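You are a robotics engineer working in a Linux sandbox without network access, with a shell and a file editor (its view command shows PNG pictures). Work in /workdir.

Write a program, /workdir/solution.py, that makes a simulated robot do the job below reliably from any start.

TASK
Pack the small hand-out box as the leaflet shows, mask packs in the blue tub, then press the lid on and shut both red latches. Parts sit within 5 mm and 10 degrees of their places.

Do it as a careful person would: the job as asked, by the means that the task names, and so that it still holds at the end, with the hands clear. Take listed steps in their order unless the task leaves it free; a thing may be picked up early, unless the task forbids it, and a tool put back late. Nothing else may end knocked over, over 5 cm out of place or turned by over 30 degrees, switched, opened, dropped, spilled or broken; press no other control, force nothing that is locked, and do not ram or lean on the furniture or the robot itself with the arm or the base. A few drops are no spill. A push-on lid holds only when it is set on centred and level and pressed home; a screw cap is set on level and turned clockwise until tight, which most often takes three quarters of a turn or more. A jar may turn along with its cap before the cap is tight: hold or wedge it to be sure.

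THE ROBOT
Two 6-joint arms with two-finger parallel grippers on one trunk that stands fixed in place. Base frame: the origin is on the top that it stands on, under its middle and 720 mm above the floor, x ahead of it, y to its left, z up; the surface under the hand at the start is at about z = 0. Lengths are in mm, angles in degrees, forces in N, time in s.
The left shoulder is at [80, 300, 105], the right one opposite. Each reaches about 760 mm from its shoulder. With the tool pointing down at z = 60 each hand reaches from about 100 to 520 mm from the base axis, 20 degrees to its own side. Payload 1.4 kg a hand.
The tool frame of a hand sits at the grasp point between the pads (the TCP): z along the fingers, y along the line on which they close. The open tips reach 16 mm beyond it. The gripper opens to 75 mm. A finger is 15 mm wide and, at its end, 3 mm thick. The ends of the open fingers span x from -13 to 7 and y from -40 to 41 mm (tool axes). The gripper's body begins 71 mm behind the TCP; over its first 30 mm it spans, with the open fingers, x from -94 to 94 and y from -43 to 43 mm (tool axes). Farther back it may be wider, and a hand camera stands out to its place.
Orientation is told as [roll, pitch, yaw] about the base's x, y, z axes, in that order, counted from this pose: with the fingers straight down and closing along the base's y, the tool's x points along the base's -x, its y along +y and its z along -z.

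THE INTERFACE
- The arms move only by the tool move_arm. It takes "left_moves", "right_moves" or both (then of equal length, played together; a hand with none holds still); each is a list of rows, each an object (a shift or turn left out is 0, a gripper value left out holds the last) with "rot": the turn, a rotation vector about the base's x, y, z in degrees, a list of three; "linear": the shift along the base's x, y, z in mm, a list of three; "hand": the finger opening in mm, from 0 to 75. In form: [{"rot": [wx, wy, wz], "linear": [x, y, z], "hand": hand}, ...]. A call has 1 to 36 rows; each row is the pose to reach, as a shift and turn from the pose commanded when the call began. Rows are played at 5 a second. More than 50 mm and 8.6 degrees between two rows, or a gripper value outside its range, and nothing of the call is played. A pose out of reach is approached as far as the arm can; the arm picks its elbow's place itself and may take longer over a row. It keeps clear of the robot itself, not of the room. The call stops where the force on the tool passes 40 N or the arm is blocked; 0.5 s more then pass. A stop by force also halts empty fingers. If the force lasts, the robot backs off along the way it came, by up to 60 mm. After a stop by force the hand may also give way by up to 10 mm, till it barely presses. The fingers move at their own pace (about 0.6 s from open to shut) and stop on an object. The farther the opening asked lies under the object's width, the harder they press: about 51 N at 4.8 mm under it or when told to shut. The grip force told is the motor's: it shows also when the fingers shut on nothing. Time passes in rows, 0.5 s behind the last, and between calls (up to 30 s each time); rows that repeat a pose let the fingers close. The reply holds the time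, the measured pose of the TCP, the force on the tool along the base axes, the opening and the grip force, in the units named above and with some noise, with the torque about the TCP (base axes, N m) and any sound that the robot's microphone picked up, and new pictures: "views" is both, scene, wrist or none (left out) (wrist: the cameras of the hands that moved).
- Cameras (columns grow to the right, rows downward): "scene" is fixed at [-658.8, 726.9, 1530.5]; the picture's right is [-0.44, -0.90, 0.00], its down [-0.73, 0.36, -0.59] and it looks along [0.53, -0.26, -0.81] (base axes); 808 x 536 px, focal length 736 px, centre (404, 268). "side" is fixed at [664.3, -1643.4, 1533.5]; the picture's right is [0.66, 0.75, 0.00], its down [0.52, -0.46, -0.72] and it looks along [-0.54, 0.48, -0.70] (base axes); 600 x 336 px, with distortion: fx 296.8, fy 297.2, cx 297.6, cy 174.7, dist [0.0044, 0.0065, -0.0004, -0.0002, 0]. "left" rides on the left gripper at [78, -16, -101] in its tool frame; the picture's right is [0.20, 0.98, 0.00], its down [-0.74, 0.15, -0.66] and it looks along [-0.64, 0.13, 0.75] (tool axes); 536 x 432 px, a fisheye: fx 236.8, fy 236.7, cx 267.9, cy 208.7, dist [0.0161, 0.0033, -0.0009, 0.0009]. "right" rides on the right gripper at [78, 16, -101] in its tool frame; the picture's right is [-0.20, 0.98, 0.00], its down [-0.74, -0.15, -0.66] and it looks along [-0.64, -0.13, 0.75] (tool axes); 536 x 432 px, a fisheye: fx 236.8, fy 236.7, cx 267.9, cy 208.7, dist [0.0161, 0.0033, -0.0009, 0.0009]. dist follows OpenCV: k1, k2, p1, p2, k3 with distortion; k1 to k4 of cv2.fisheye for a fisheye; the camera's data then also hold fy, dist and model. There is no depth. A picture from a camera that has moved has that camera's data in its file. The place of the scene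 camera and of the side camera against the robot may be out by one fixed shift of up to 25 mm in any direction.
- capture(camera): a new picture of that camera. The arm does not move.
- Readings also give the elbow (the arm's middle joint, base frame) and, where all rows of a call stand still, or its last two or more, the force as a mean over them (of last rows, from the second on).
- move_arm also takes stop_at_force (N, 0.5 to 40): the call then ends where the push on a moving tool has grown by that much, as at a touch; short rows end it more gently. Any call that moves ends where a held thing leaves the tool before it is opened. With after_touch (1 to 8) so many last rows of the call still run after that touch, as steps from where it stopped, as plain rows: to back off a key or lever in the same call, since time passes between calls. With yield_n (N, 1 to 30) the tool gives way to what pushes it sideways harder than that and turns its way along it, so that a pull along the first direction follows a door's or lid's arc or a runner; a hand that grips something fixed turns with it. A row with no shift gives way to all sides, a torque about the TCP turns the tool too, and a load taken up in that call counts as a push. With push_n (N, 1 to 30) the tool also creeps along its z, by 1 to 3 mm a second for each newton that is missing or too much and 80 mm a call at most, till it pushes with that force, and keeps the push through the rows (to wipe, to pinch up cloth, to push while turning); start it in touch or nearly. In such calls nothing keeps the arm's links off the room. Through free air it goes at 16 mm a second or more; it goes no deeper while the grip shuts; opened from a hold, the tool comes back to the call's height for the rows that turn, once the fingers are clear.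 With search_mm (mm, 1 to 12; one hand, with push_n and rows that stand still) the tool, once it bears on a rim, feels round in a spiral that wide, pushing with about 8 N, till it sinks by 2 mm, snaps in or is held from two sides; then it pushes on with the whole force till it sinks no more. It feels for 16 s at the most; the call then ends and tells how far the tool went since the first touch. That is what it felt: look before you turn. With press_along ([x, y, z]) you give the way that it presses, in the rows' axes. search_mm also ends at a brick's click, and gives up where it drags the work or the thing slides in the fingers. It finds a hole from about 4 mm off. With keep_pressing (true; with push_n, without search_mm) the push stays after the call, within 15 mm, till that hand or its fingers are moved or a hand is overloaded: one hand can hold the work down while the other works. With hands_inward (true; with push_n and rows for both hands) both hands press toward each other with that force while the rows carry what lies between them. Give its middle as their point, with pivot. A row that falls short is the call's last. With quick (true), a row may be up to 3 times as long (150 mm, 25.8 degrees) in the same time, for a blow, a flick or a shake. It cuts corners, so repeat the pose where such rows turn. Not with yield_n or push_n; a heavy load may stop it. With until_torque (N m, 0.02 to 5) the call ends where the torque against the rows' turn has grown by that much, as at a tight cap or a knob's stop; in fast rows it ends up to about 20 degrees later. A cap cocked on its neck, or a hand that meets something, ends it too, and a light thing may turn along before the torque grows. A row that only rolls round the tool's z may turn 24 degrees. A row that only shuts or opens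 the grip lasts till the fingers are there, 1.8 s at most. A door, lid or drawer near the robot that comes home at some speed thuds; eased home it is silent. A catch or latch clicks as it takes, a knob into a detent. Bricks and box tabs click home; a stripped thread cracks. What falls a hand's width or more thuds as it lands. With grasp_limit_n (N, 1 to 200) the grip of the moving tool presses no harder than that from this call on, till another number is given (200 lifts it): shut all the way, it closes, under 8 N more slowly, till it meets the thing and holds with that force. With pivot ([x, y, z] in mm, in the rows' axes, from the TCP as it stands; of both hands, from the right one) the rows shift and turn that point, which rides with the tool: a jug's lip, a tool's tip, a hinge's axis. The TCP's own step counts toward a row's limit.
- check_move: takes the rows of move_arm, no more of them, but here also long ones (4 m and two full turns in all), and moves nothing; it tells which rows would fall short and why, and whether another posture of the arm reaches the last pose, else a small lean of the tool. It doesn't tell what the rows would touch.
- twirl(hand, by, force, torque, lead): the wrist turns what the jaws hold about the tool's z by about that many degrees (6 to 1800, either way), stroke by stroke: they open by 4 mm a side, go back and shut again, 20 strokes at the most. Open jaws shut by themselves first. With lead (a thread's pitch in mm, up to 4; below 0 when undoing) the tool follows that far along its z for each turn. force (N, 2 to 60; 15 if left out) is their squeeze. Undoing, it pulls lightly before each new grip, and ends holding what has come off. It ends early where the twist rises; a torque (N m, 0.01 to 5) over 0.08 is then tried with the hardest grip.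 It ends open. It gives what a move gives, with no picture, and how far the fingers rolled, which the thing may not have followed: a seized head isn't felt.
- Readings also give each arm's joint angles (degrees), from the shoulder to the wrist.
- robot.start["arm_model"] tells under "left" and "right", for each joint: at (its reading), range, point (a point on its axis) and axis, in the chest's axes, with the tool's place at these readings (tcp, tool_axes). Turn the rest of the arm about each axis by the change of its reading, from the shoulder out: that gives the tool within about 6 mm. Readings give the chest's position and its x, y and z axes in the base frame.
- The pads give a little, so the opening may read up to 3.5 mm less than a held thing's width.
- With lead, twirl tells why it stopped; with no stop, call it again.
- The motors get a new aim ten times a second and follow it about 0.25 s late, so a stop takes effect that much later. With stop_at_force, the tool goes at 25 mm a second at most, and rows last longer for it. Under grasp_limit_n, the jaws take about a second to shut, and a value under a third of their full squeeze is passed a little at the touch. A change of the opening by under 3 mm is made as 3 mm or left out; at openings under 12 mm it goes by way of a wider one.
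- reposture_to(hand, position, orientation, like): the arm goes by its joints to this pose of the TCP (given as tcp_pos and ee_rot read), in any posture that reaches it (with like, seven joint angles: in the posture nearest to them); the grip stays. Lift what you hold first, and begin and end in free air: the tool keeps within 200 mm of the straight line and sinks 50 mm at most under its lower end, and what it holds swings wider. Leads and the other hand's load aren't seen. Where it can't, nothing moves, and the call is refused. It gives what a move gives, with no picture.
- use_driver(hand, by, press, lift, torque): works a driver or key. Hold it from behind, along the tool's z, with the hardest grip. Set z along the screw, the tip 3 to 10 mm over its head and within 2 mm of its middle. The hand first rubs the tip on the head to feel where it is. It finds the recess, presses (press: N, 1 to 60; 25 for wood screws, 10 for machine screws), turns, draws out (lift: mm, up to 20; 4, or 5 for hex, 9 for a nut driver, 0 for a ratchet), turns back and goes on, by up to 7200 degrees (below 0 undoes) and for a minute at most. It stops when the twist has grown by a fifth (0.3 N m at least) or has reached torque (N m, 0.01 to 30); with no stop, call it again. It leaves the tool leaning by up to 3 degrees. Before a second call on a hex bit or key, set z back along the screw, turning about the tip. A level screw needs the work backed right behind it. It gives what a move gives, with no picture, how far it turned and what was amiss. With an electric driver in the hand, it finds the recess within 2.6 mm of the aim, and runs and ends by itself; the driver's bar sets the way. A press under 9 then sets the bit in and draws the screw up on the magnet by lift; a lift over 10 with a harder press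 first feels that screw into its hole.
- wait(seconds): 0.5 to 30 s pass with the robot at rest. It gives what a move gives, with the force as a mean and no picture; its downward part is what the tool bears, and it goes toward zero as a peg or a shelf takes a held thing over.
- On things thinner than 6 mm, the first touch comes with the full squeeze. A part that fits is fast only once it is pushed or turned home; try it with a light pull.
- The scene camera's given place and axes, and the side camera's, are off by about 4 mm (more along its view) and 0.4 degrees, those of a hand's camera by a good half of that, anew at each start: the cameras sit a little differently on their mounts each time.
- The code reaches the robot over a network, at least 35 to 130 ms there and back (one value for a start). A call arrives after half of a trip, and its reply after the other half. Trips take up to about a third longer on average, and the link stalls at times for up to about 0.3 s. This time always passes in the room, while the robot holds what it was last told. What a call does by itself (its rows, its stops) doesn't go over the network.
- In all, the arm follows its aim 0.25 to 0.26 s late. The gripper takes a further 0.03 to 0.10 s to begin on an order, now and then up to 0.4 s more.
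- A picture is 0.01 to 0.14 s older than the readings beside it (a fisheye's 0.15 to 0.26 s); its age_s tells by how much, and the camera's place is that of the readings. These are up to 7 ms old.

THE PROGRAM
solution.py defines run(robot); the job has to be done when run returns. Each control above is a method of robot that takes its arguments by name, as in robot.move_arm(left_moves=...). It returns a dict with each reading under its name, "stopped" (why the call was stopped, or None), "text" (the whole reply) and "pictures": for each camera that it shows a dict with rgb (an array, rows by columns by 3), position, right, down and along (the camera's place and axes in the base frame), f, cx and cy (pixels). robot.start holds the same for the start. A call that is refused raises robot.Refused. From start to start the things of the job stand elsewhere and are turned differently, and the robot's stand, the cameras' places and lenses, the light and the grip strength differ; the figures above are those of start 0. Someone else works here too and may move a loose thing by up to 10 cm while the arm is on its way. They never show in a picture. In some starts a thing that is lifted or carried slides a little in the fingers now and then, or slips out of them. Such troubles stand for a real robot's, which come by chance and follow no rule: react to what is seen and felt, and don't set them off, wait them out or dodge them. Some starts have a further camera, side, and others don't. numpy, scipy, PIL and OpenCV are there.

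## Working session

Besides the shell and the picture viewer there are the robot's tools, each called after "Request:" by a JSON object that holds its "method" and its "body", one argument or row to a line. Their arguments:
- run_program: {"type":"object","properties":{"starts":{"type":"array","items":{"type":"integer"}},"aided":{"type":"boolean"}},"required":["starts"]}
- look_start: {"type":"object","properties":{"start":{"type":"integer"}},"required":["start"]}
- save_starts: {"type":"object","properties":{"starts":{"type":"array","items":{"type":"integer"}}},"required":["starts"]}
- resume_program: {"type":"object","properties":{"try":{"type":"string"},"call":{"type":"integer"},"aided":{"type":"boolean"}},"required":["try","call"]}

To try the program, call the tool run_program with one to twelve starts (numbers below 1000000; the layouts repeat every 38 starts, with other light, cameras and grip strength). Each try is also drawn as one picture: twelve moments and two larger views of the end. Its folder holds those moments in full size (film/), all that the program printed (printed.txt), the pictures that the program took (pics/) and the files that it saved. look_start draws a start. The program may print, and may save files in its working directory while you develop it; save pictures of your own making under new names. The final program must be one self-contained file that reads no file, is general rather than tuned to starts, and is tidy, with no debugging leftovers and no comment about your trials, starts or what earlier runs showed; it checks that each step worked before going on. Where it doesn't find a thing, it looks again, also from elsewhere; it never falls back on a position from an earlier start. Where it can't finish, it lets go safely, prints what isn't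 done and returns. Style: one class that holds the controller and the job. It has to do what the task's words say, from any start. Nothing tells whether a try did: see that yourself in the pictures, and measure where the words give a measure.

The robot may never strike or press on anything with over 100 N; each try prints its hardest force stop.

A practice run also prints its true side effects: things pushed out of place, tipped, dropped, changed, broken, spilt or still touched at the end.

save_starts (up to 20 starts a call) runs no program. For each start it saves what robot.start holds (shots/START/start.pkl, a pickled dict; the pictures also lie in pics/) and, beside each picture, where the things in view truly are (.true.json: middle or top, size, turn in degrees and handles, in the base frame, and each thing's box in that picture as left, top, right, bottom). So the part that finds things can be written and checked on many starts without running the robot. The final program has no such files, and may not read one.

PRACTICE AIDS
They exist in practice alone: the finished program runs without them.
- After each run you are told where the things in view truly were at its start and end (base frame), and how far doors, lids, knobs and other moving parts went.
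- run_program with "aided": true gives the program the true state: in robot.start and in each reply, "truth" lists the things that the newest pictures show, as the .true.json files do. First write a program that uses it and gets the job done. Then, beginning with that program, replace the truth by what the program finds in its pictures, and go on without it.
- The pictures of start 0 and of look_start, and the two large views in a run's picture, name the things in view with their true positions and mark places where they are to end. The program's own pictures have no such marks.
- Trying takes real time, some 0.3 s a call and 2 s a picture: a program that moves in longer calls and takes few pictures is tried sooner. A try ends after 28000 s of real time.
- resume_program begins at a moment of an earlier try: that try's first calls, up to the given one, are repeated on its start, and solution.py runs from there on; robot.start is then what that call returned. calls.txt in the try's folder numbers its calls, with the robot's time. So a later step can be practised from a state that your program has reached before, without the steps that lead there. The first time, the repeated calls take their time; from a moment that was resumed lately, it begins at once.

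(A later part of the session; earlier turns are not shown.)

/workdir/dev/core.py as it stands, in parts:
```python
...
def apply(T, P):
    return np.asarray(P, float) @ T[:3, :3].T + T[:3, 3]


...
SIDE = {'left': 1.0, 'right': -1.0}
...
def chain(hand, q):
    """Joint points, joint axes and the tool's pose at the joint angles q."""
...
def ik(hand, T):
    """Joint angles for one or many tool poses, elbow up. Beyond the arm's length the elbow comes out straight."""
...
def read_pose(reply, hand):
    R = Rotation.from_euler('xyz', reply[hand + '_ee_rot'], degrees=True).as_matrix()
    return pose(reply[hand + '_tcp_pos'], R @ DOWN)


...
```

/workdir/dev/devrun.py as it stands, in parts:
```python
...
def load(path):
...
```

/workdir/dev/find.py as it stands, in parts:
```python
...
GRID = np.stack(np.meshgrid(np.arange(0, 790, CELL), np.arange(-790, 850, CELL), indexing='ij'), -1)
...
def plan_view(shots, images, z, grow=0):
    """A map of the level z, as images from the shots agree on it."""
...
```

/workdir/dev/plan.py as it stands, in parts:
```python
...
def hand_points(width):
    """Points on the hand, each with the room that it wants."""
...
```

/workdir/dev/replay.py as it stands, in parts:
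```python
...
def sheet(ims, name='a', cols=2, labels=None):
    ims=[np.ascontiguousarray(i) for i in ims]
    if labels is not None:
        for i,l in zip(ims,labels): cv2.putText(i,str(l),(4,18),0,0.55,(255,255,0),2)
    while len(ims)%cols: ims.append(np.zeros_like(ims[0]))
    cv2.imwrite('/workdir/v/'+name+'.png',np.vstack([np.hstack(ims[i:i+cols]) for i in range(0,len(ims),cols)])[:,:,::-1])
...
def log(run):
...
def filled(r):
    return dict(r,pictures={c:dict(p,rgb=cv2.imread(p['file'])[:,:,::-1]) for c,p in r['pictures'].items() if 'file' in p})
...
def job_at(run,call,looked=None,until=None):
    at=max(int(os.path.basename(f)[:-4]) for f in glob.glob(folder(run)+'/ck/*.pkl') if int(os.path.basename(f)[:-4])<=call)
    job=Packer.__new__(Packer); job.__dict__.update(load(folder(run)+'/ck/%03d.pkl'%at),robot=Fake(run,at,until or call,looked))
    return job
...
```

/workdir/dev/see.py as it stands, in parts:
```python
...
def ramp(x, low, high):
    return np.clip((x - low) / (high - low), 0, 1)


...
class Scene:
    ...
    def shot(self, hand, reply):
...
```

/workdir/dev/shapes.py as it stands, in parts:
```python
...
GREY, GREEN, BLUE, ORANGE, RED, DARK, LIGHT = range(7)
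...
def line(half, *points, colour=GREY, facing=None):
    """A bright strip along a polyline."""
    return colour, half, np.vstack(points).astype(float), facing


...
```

View /workdir/runs/030_start56/film.png

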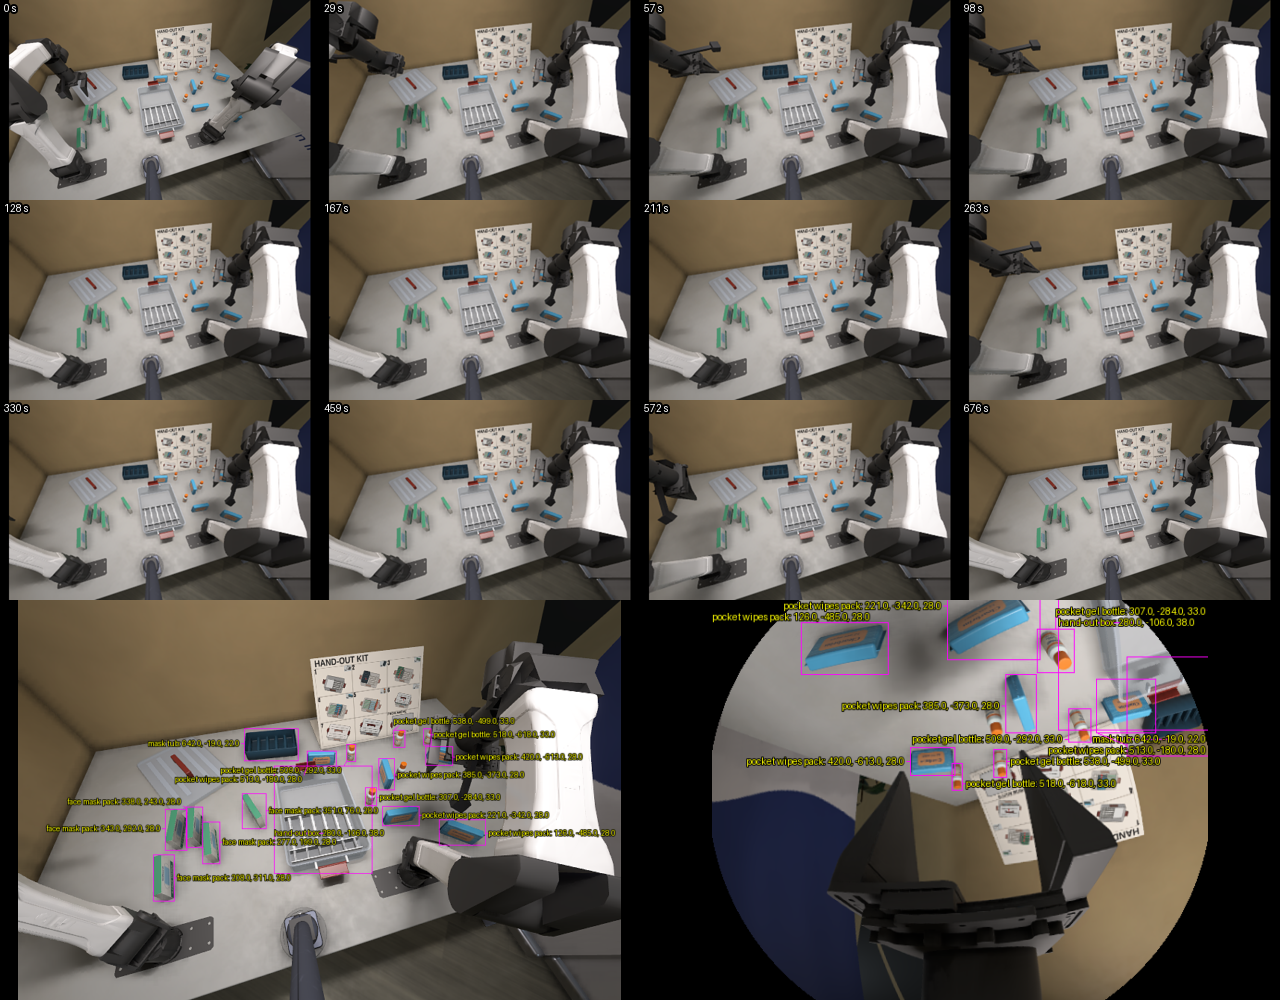

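```bash
cd /workdir/dev; cat > t46.py <<'E'
from replay import *
L=log('030_start56')
for n in range(1,18):
    name,kw,r=L[n]
    for hand in SIDE:
        if hand+'_moves' in kw:
            T=read_pose(r,hand); q=ik(hand,T); pts=chain(hand,q)[0]
            print(n,hand,len(kw[hand+'_moves']),T[:3,3],q,'elbow',pts[2],r[hand+'_elbow'],'wrist',pts[3],list(r['pictures']),(r['stopped'] or '')[:30])
E
python3 t46.py; ls ../runs/030_start56/pics | head; ls ../shots/18/pics; cat ../shots/18/pics/*scene*.json | head -c 600
```

```text
1 right 15 [ 200.8 -375.   229.7] [-27.4 -32.4 103.5  82.2  90.6  -0. ] elbow [ -47.8 -244.1  327.9] [-47.9, -244.0, 327.7] wrist [ 140.7 -341.8  464.1] [] 
2 left 27 [186.5 572.9 290.5] [-75.6  -9.4  80.3  82.3  86.2  90.1] elbow [ 54.3 277.7 365.5] [54.0, 278.0, 365.0] wrist [106.9 483.1 502.1] ['left'] 
3 left 11 [333.3 425.1 289. ] [-35.5  -9.5  80.8  82.2  85.6  90.8] elbow [ 40.9 286.4 365.4] [41.0, 286.1, 365.1] wrist [214.4 410.  500.5] ['left'] 
4 left 11 [379.  212.5 299.2] [ 5.2 -2.9 73.1 82.6 84.9 91.5] elbow [ 66.6 299.4 368.7] [66.2, 299.0, 368.9] wrist [275.8 280.5 508.3] ['left'] 
5 left 11 [249.9  30.1 300.6] [44.5 -3.  72.9 82.7 84.5 91.2] elbow [ 64.3 295.8 368.6] [63.9, 296.0, 368.9] wrist [213.8 149.1 509.2] ['left'] 
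6 left 18 [225.3 102.1 164.3] [49.8  5.9 89.2 83.6 89.5  0.2] elbow [ 90.4 264.1 367.6] [90.2, 264.0, 367.9] wrist [251.4  73.7 405.5] ['left'] 
7 left 18 [292.8  70.2 295.6] [ 54.3  -4.1  74.8  82.1  93.8 -92.1] elbow [ 60.8 298.9 368.3] [61.2, 299.1, 368.1] wrist [184.3 127.2 505.8] ['left'] 
8 left 10 [387.3 240.6 300.8] [ 20.2  -3.1  73.2  81.9  94.7 -91.8] elbow [ 65.2 298.1 368.6] [64.8, 298.0, 369.0] wrist [262.1 225.5 508.6] ['left'] 
9 left 20 [292.3 302.4 259.1] [ -0.6 -13.5  85.2  83.7  89.9  -0.4] elbow [ 18.2 299.6 361.7] [18.0, 300.1, 362.0] wrist [231.9 301.7 495.8] ['left'] 
10 left 18 [189.  391.1 159.7] [-43.6 -19.  112.   84.1  90.   31.4] elbow [ 12.3 254.5 354.6] [11.9, 255.0, 355.0] wrist [191.7 425.4 401.5] ['left'] 
11 left 15 [303.  526.8 169.8] [-45.9  20.9  69.   86.9  90.   22.4] elbow [139.4 382.  351.6] [139.0, 382.2, 352.0] wrist [309.9 557.8 412. ] [] stopped in row 8 (left hand): 
12 left 4 [304.7 529.3 196.3] [-46.   14.8  70.6  83.1  90.   22.8] elbow [120.6 362.9 360.3] [121.1, 363.0, 360.0] wrist [286.8 535.2 439.9] [] 
13 left 12 [314.4 540.9 184.5] [-46.1  19.8  66.7  84.   90.1  21.8] elbow [136.  378.9 353.4] [136.0, 378.9, 353.0] wrist [303.1 552.3 428.3] [] stopped in row 4 (left hand): 
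14 left 4 [314.  542.3 211.7] [-46.3  15.8  65.8  82.9  90.   21.8] elbow [123.6 366.6 359. ] [124.1, 367.0, 358.9] wrist [284.9 535.5 454.2] [] 
15 left 12 [321.2 550.4 201.2] [-46.4  19.6  63.1  83.5  90.   21.5] elbow [134.8 378.5 353.7] [134.8, 378.2, 354.0] wrist [297.3 548.9 444.3] [] stopped in row 4 (left hand): 
16 left 4 [324.3 553.7 229. ] [-46.3  17.7  59.5  83.7  90.1  21.6] elbow [129.2 372.5 356.5] [128.9, 372.0, 357.1] wrist [285.  535.6 469.4] [] 
17 left 18 [184.2 568.3 291.3] [-75.7  -9.9  80.3  83.3  86.5  90.1] elbow [ 53.7 275.4 365.1] [53.9, 275.0, 365.0] wrist [105.7 479.5 503.9] ['left'] 
000_left.json
000_left.png
000_right.json
000_right.png
000_scene.json
000_scene.png
000_side.json
000_side.png
002_left.json
002_left.png
000_left.json
000_left.png
000_left.true.json
000_right.json
000_right.png
000_right.true.json
000_scene.json
000_scene.png
000_scene.true.json
000_side.json
000_side.png
000_side.true.json
{"position": [-73.1, -20.9, 615.6], "right": [-0.2341, -0.9722, 0.0], "down": [-0.7807, 0.188, -0.596], "along": [0.5794, -0.1395, -0.803], "f": 306.9, "cx": 404.0, "cy": 268.0, "age_s": 0.054}{"time_s": 0.0, "things": [{"name": "hand-out box", "centre": [280.0, -106.0, 38.0], "size": [326.0, 215.0, 75.0], "yaw": 178.0, "tilt": 0, "foot_top_z": [0.0, 75.0], "box": [348, 226, 474, 370]}, {"name": "mask tub", "centre": [642.0, -19.0, 22.0], "size": [112.0, 190.0, 44.0], "yaw": 173.0, "tilt": 0, "foot_top_z": [0.0, 44.0], "box": [308, 176, 379, 218]}, {"name": "face mask pack", "centre": [351.0, 
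```

```bash
cd /workdir/dev; cat > t47.py <<'E'
from replay import *
ims=[]
xs,ys=np.meshgrid(np.arange(1000,-200,-8.0),np.arange(1200,-1200,-8.0),indexing='ij')
P=np.dstack([xs,ys,0*xs])
for s in range(38):
    st=pickle.load(open(f'/workdir/shots/{s}/start.pkl','rb')); p=st['pictures']['scene']
    Q=(P-np.array(p['position']))@np.column_stack([p['right'],p['down'],p['along']])
    uv=Q[...,:2]/Q[...,2:]*p['f']+(p['cx'],p['cy']); uv[Q[...,2]<1]=-9
    im=cv2.remap(p['rgb'],uv[...,0].astype('f'),uv[...,1].astype('f'),1)
    for y in (600,700,800,-600,-800): im[::4,int((1200-y)/8)]=(255,0,0)
    im[int((1000-700)/8),::4]=(255,0,0)
    ims.append(im)
sheet(ims,cols=5,labels=range(38))
E
python3 t47.py
```

```text
(no output)
```

View /workdir/v/a.png

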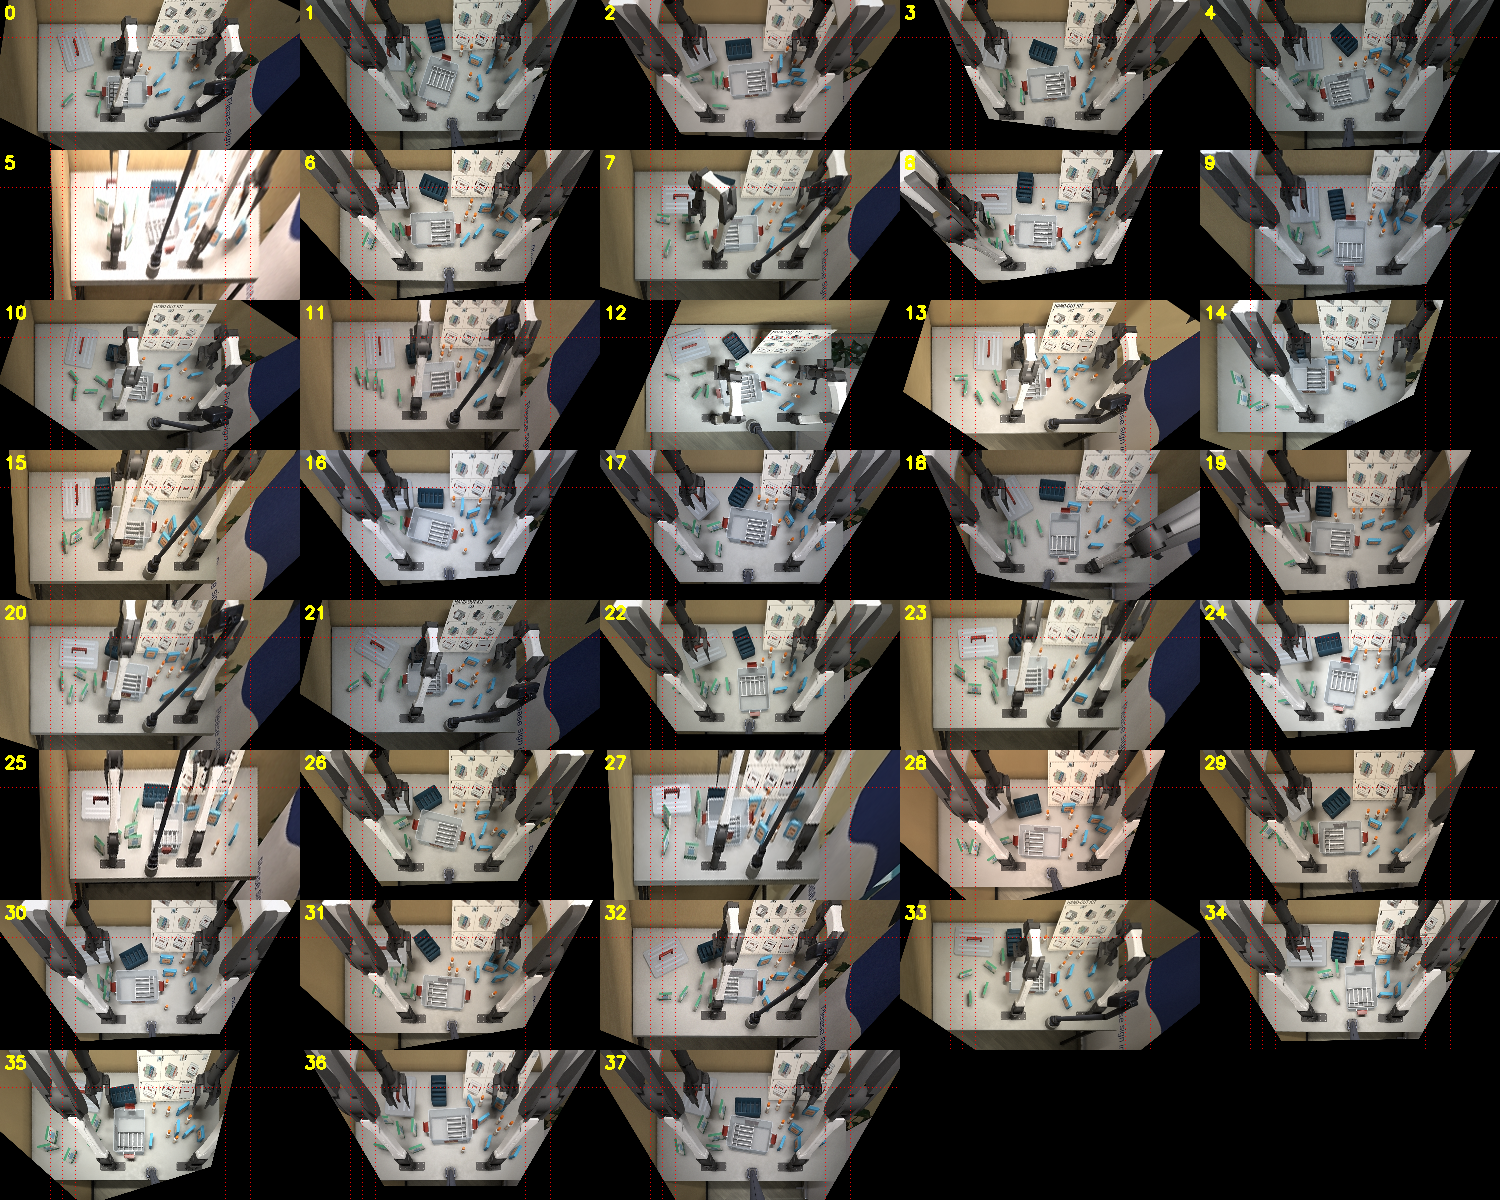

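```bash
cd /workdir/dev; cat > t48.py <<'E'
from replay import *
ims=[]
for s,c in ((18,'side'),(18,'scene'),(9,'side'),(22,'side'),(5,'scene'),(25,'scene')):
    st=pickle.load(open(f'/workdir/shots/{s}/start.pkl','rb'))
    if c not in st['pictures']: c='scene'
    p=st['pictures'][c]; im=cv2.resize(p['rgb'],(808,int(808*p['rgb'].shape[0]/p['rgb'].shape[1]))); k=808/p['rgb'].shape[1]
    im=np.pad(im,((0,536-len(im)),(0,0),(0,0)))
    def pr(P):
        Q=(np.array(P,float)-np.array(p['position']))@np.column_stack([p['right'],p['down'],p['along']]); return tuple(((Q[:2]/Q[2]*p['f']+(p['cx'],p['cy']))*k).astype(int))
    for y in (600,650,700): cv2.line(im,pr((0,y,0)),pr((800,y,0)),(255,0,0),1)
    cv2.circle(im,pr((310,600,412)),4,(0,255,0),1)
    ims.append(im)
sheet(ims)
E
python3 t48.py
```

```text
(no output)
```

View /workdir/v/a.png

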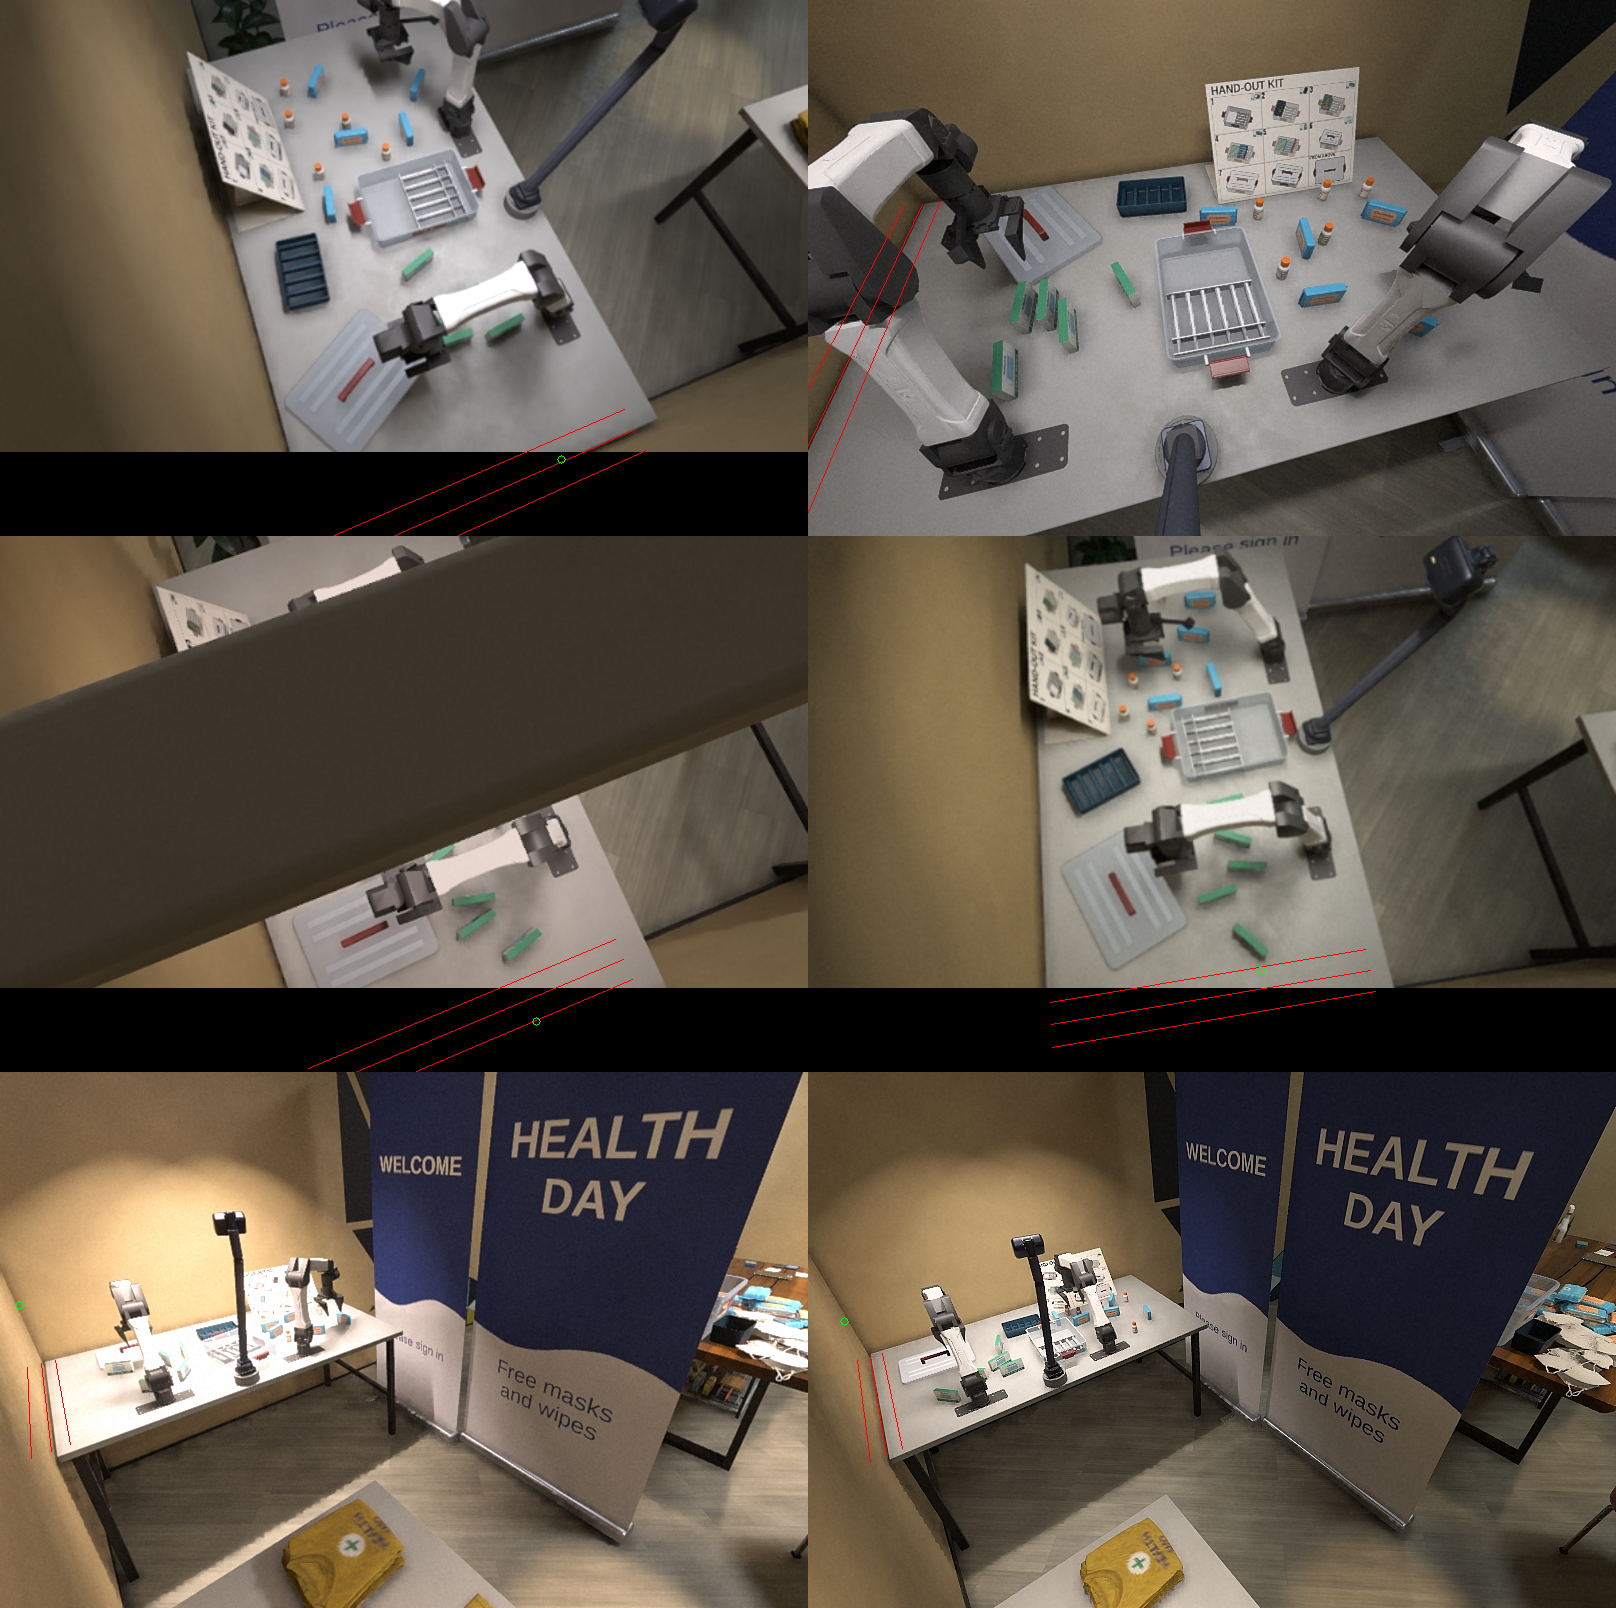

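```bash
cd /workdir/dev; cat > t49.py <<'E'
from replay import *
import os
# true-ish table edge from the scene camera, things' extent
def edge(s):
    st=pickle.load(open(f'/workdir/shots/{s}/start.pkl','rb')); p=st['pictures']['scene']
    xs,ys=np.meshgrid(np.arange(100,780,8.0),np.arange(500,1200,4.0),indexing='ij'); P=np.dstack([xs,ys,0*xs])
    Q=(P-np.array(p['position']))@np.column_stack([p['right'],p['down'],p['along']])
    uv=Q[...,:2]/Q[...,2:]*p['f']+(p['cx'],p['cy']); uv[Q[...,2]<1]=-9
    im=cv2.remap(p['rgb'],uv[...,0].astype('f'),uv[...,1].astype('f'),1).astype(float)
    t=((im[...,0]-im[...,2])/(im.mean(2)+9)>0.36).mean(0)
    tr=json.load(open(f'/workdir/shots/{s}/pics/000_scene.true.json'))['things']
    return (ys[0][np.argmax(t>0.12)] if t.max()>0.12 else None), max(t['centre'][1] for t in tr), min(t['centre'][1] for t in tr)
E_={s:edge(s) for s in range(38)}
print(' '.join(f'{s}:{e}' for s,e in E_.items()).replace('np.float64',''))
for f in sorted(glob.glob('/workdir/runs/02[2379]_*')+glob.glob('/workdir/runs/030*')):
    run=os.path.basename(f); s=int(run.split('start')[1])%38; L=log(run)
    if min(L)>1: continue
    cks=sorted(glob.glob(f+'/ck/*.pkl')); sc=load(cks[1])['scene']
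    shots=[sc.shot(h,filled(L[n][2])) for n in range(1,12) for h in L[n][2]['pictures'] if h=='left']
    view=plan_view(shots,[ramp(s_.maps[ORANGE],0.1,0.3) for s_ in shots],0); seen=plan_view(shots,[s_.clear for s_ in shots],0)
    prof=np.percentile(view[30:230],70,0); ys=GRID[0,:,1]
    k=(ys>560)&(prof>0.5)
    far=0
    for n,(name,kw,r) in L.items():
        if 'left_moves' in kw:
            T=read_pose(r,'left'); pts=np.vstack([hand_points(r['left_width']),(-44,0,-240,80)]); far=max(far,np.max(apply(T,pts[:,:3])[:,1]+pts[:,3]))
    print(run,s,'edge',E_[s][0],'found',ys[k][0] if k.any() else None,'arm reached',round(far),np.round(prof[ys>560][::8],1).tolist(), np.round(seen[30:230].mean(0)[ys>560][::24],1).tolist())
E
python3 t49.py 2>&1 | sed 's/0000000[0-9]*//g; s/9999[0-9]*//g'
```

```text
0:((900.0), 653.0, -344.0) 1:((836.0), 458.0, -446.0) 2:((756.0), 455.0, -537.0) 3:(None, 546.0, -567.0) 4:((764.0), 558.0, -425.0) 5:((640.0), 391.0, -653.0) 6:((884.0), 585.0, -447.0) 7:((932.0), 710.0, -267.0) 8:(None, 577.0, -437.0) 9:(None, 509.0, -447.0) 10:((552.0), 630.0, -313.0) 11:((560.0), 735.0, -347.0) 12:((860.0), 624.0, -435.0) 13:((500.0), 709.0, -327.0) 14:((1084.0), 836.0, -242.0) 15:((580.0), 659.0, -357.0) 16:((968.0), 623.0, -366.0) 17:((784.0), 487.0, -522.0) 18:((652.0), 311.0, -618.0) 19:((896.0), 690.0, -423.0) 20:((964.0), 686.0, -333.0) 21:((968.0), 767.0, -314.0) 22:((752.0), 522.0, -556.0) 23:((940.0), 724.0, -362.0) 24:(None, 593.0, -461.0) 25:((648.0), 402.0, -624.0) 26:((864.0), 638.0, -426.0) 27:((952.0), 686.0, -313.0) 28:((900.0), 660.0, -391.0) 29:((836.0), 631.0, -438.0) 30:((840.0), 575.0, -464.0) 31:((848.0), 549.0, -445.0) 32:((944.0), 685.0, -380.0) 33:((948.0), 681.0, -310.0) 34:((740.0), 514.0, -472.0) 35:((952.0), 768.0, -370.0)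 36:((764.0), 496.0, -485.0) 37:((748.0), 536.0, -500.0)
022_start3 3 edge None found 746.0 arm reached 651 [0.0, 0.0, 0.0, 0.0, 0.0, 0.0, 0.0, 0.0, 0.8, 0.8, 0.8, 0.8] [1.0, 1.0, 0.8, 0.8]
022_start9 9 edge None found 749.0 arm reached 649 [0.0, 0.0, 0.0, 0.0, 0.0, 0.0, 0.0, 0.0, 0.8, 0.8, 0.8, 0.8] [1.0, 0.8, 0.8, 0.8]
023_start22 22 edge 752.0 found 749.0 arm reached 618 [0.0, 0.0, 0.0, 0.0, 0.0, 0.0, 0.0, 0.0, 0.8, 0.8, 0.8, 0.8] [1.0, 1.0, 0.8, 0.8]
023_start9 9 edge None found 752.0 arm reached 607 [0.0, 0.0, 0.0, 0.0, 0.0, 0.0, 0.0, 0.0, 0.800000011920929, 0.8, 0.8, 0.8] [1.0, 0.8, 0.8, 0.8]
027_start39 1 edge 836.0 found None arm reached 607 [0.0, 0.0, 0.0, 0.0, 0.0, 0.0, 0.0, 0.0, 0.0, 0.0, 0.0, 0.0] [1.0, 1.0, 0.8, 0.8]
027_start42 4 edge 764.0 found 743.0 arm reached 654 [0.0, 0.0, 0.0, 0.0, 0.0, 0.0, 0.0, 0.0, 0.8, 0.8, 0.8, 0.8] [1.0, 1.0, 0.8, 0.8]
027_start45 7 edge 932.0 found None arm reached 775 [0.0, 0.0, 0.0, 0.0, 0.0, 0.0, 0.0, 0.0, 0.0, 0.0, 0.0, 0.0] [1.0, 1.0, 0.8, 0.8]
027_start46 8 edge None found None arm reached 660 [0.0, 0.0, 0.0, 0.0, 0.0, 0.0, 0.0, 0.0, 0.0, 0.0, 0.0, 0.0] [1.0, 0.8, 0.8, 0.8]
029_start48 10 edge 552.0 found None arm reached 719 [0.0, 0.0, 0.0, 0.0, 0.0, 0.0, 0.0, 0.0, 0.0, 0.0, 0.0, 0.0] [1.0, 1.0, 0.8, 0.8]
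029_start50 12 edge 860.0 found None arm reached 719 [0.0, 0.0, 0.0, 0.0, 0.0, 0.0, 0.0, 0.0, 0.0, 0.0, 0.0, 0.0] [1.0, 1.0, 0.8, 0.8]
029_start51 13 edge 500.0 found None arm reached 794 [0.0, 0.0, 0.0, 0.0, 0.0, 0.0, 0.0, 0.0, 0.0, 0.0, 0.0, 0.0] [1.0, 1.0, 0.8, 0.8]
029_start53 15 edge 580.0 found None arm reached 751 [0.0, 0.0, 0.0, 0.0, 0.0, 0.0, 0.0, 0.0, 0.0, 0.0, 0.0, 0.0] [1.0, 1.0, 0.8, 0.8]
029_start54 16 edge 968.0 found None arm reached 704 [0.0, 0.0, 0.0, 0.0, 0.0, 0.0, 0.0, 0.0, 0.0, 0.0, 0.0, 0.0] [1.0, 0.8, 0.8, 0.8]
029_start55 17 edge 784.0 found 746.0 arm reached 609 [0.0, 0.0, 0.0, 0.0, 0.0, 0.0, 0.0, 0.0, 0.8, 0.8, 0.8, 0.8] [1.0, 0.8, 0.8, 0.8]
030_start56 18 edge 652.0 found 656.0 arm reached 650 [0.0, 0.0, 0.0, 0.0, 0.8, 1.0, 0.8, 0.8, 0.8, 0.8, 0.8, 0.8] [1.0, 1.0, 0.8, 0.8]
030_start57 19 edge 896.0 found None arm reached 724 [0.0, 0.0, 0.0, 0.0, 0.0, 0.0, 0.0, 0.0, 0.0, 0.0, 0.0, 0.0] [1.0, 0.8, 0.8, 0.8]
030_start58 20 edge 964.0 found None arm reached 767 [0.0, 0.0, 0.0, 0.0, 0.0, 0.0, 0.0, 0.0, 0.0, 0.0, 0.0, 0.0] [1.0, 0.8, 0.8, 0.8]
030_start59 21 edge 968.0 found None arm reached 870 [0.0, 0.0, 0.0, 0.0, 0.0, 0.0, 0.0, 0.0, 0.0, 0.0, 0.0, 0.0] [1.0, 0.8, 0.8, 0.8]
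```

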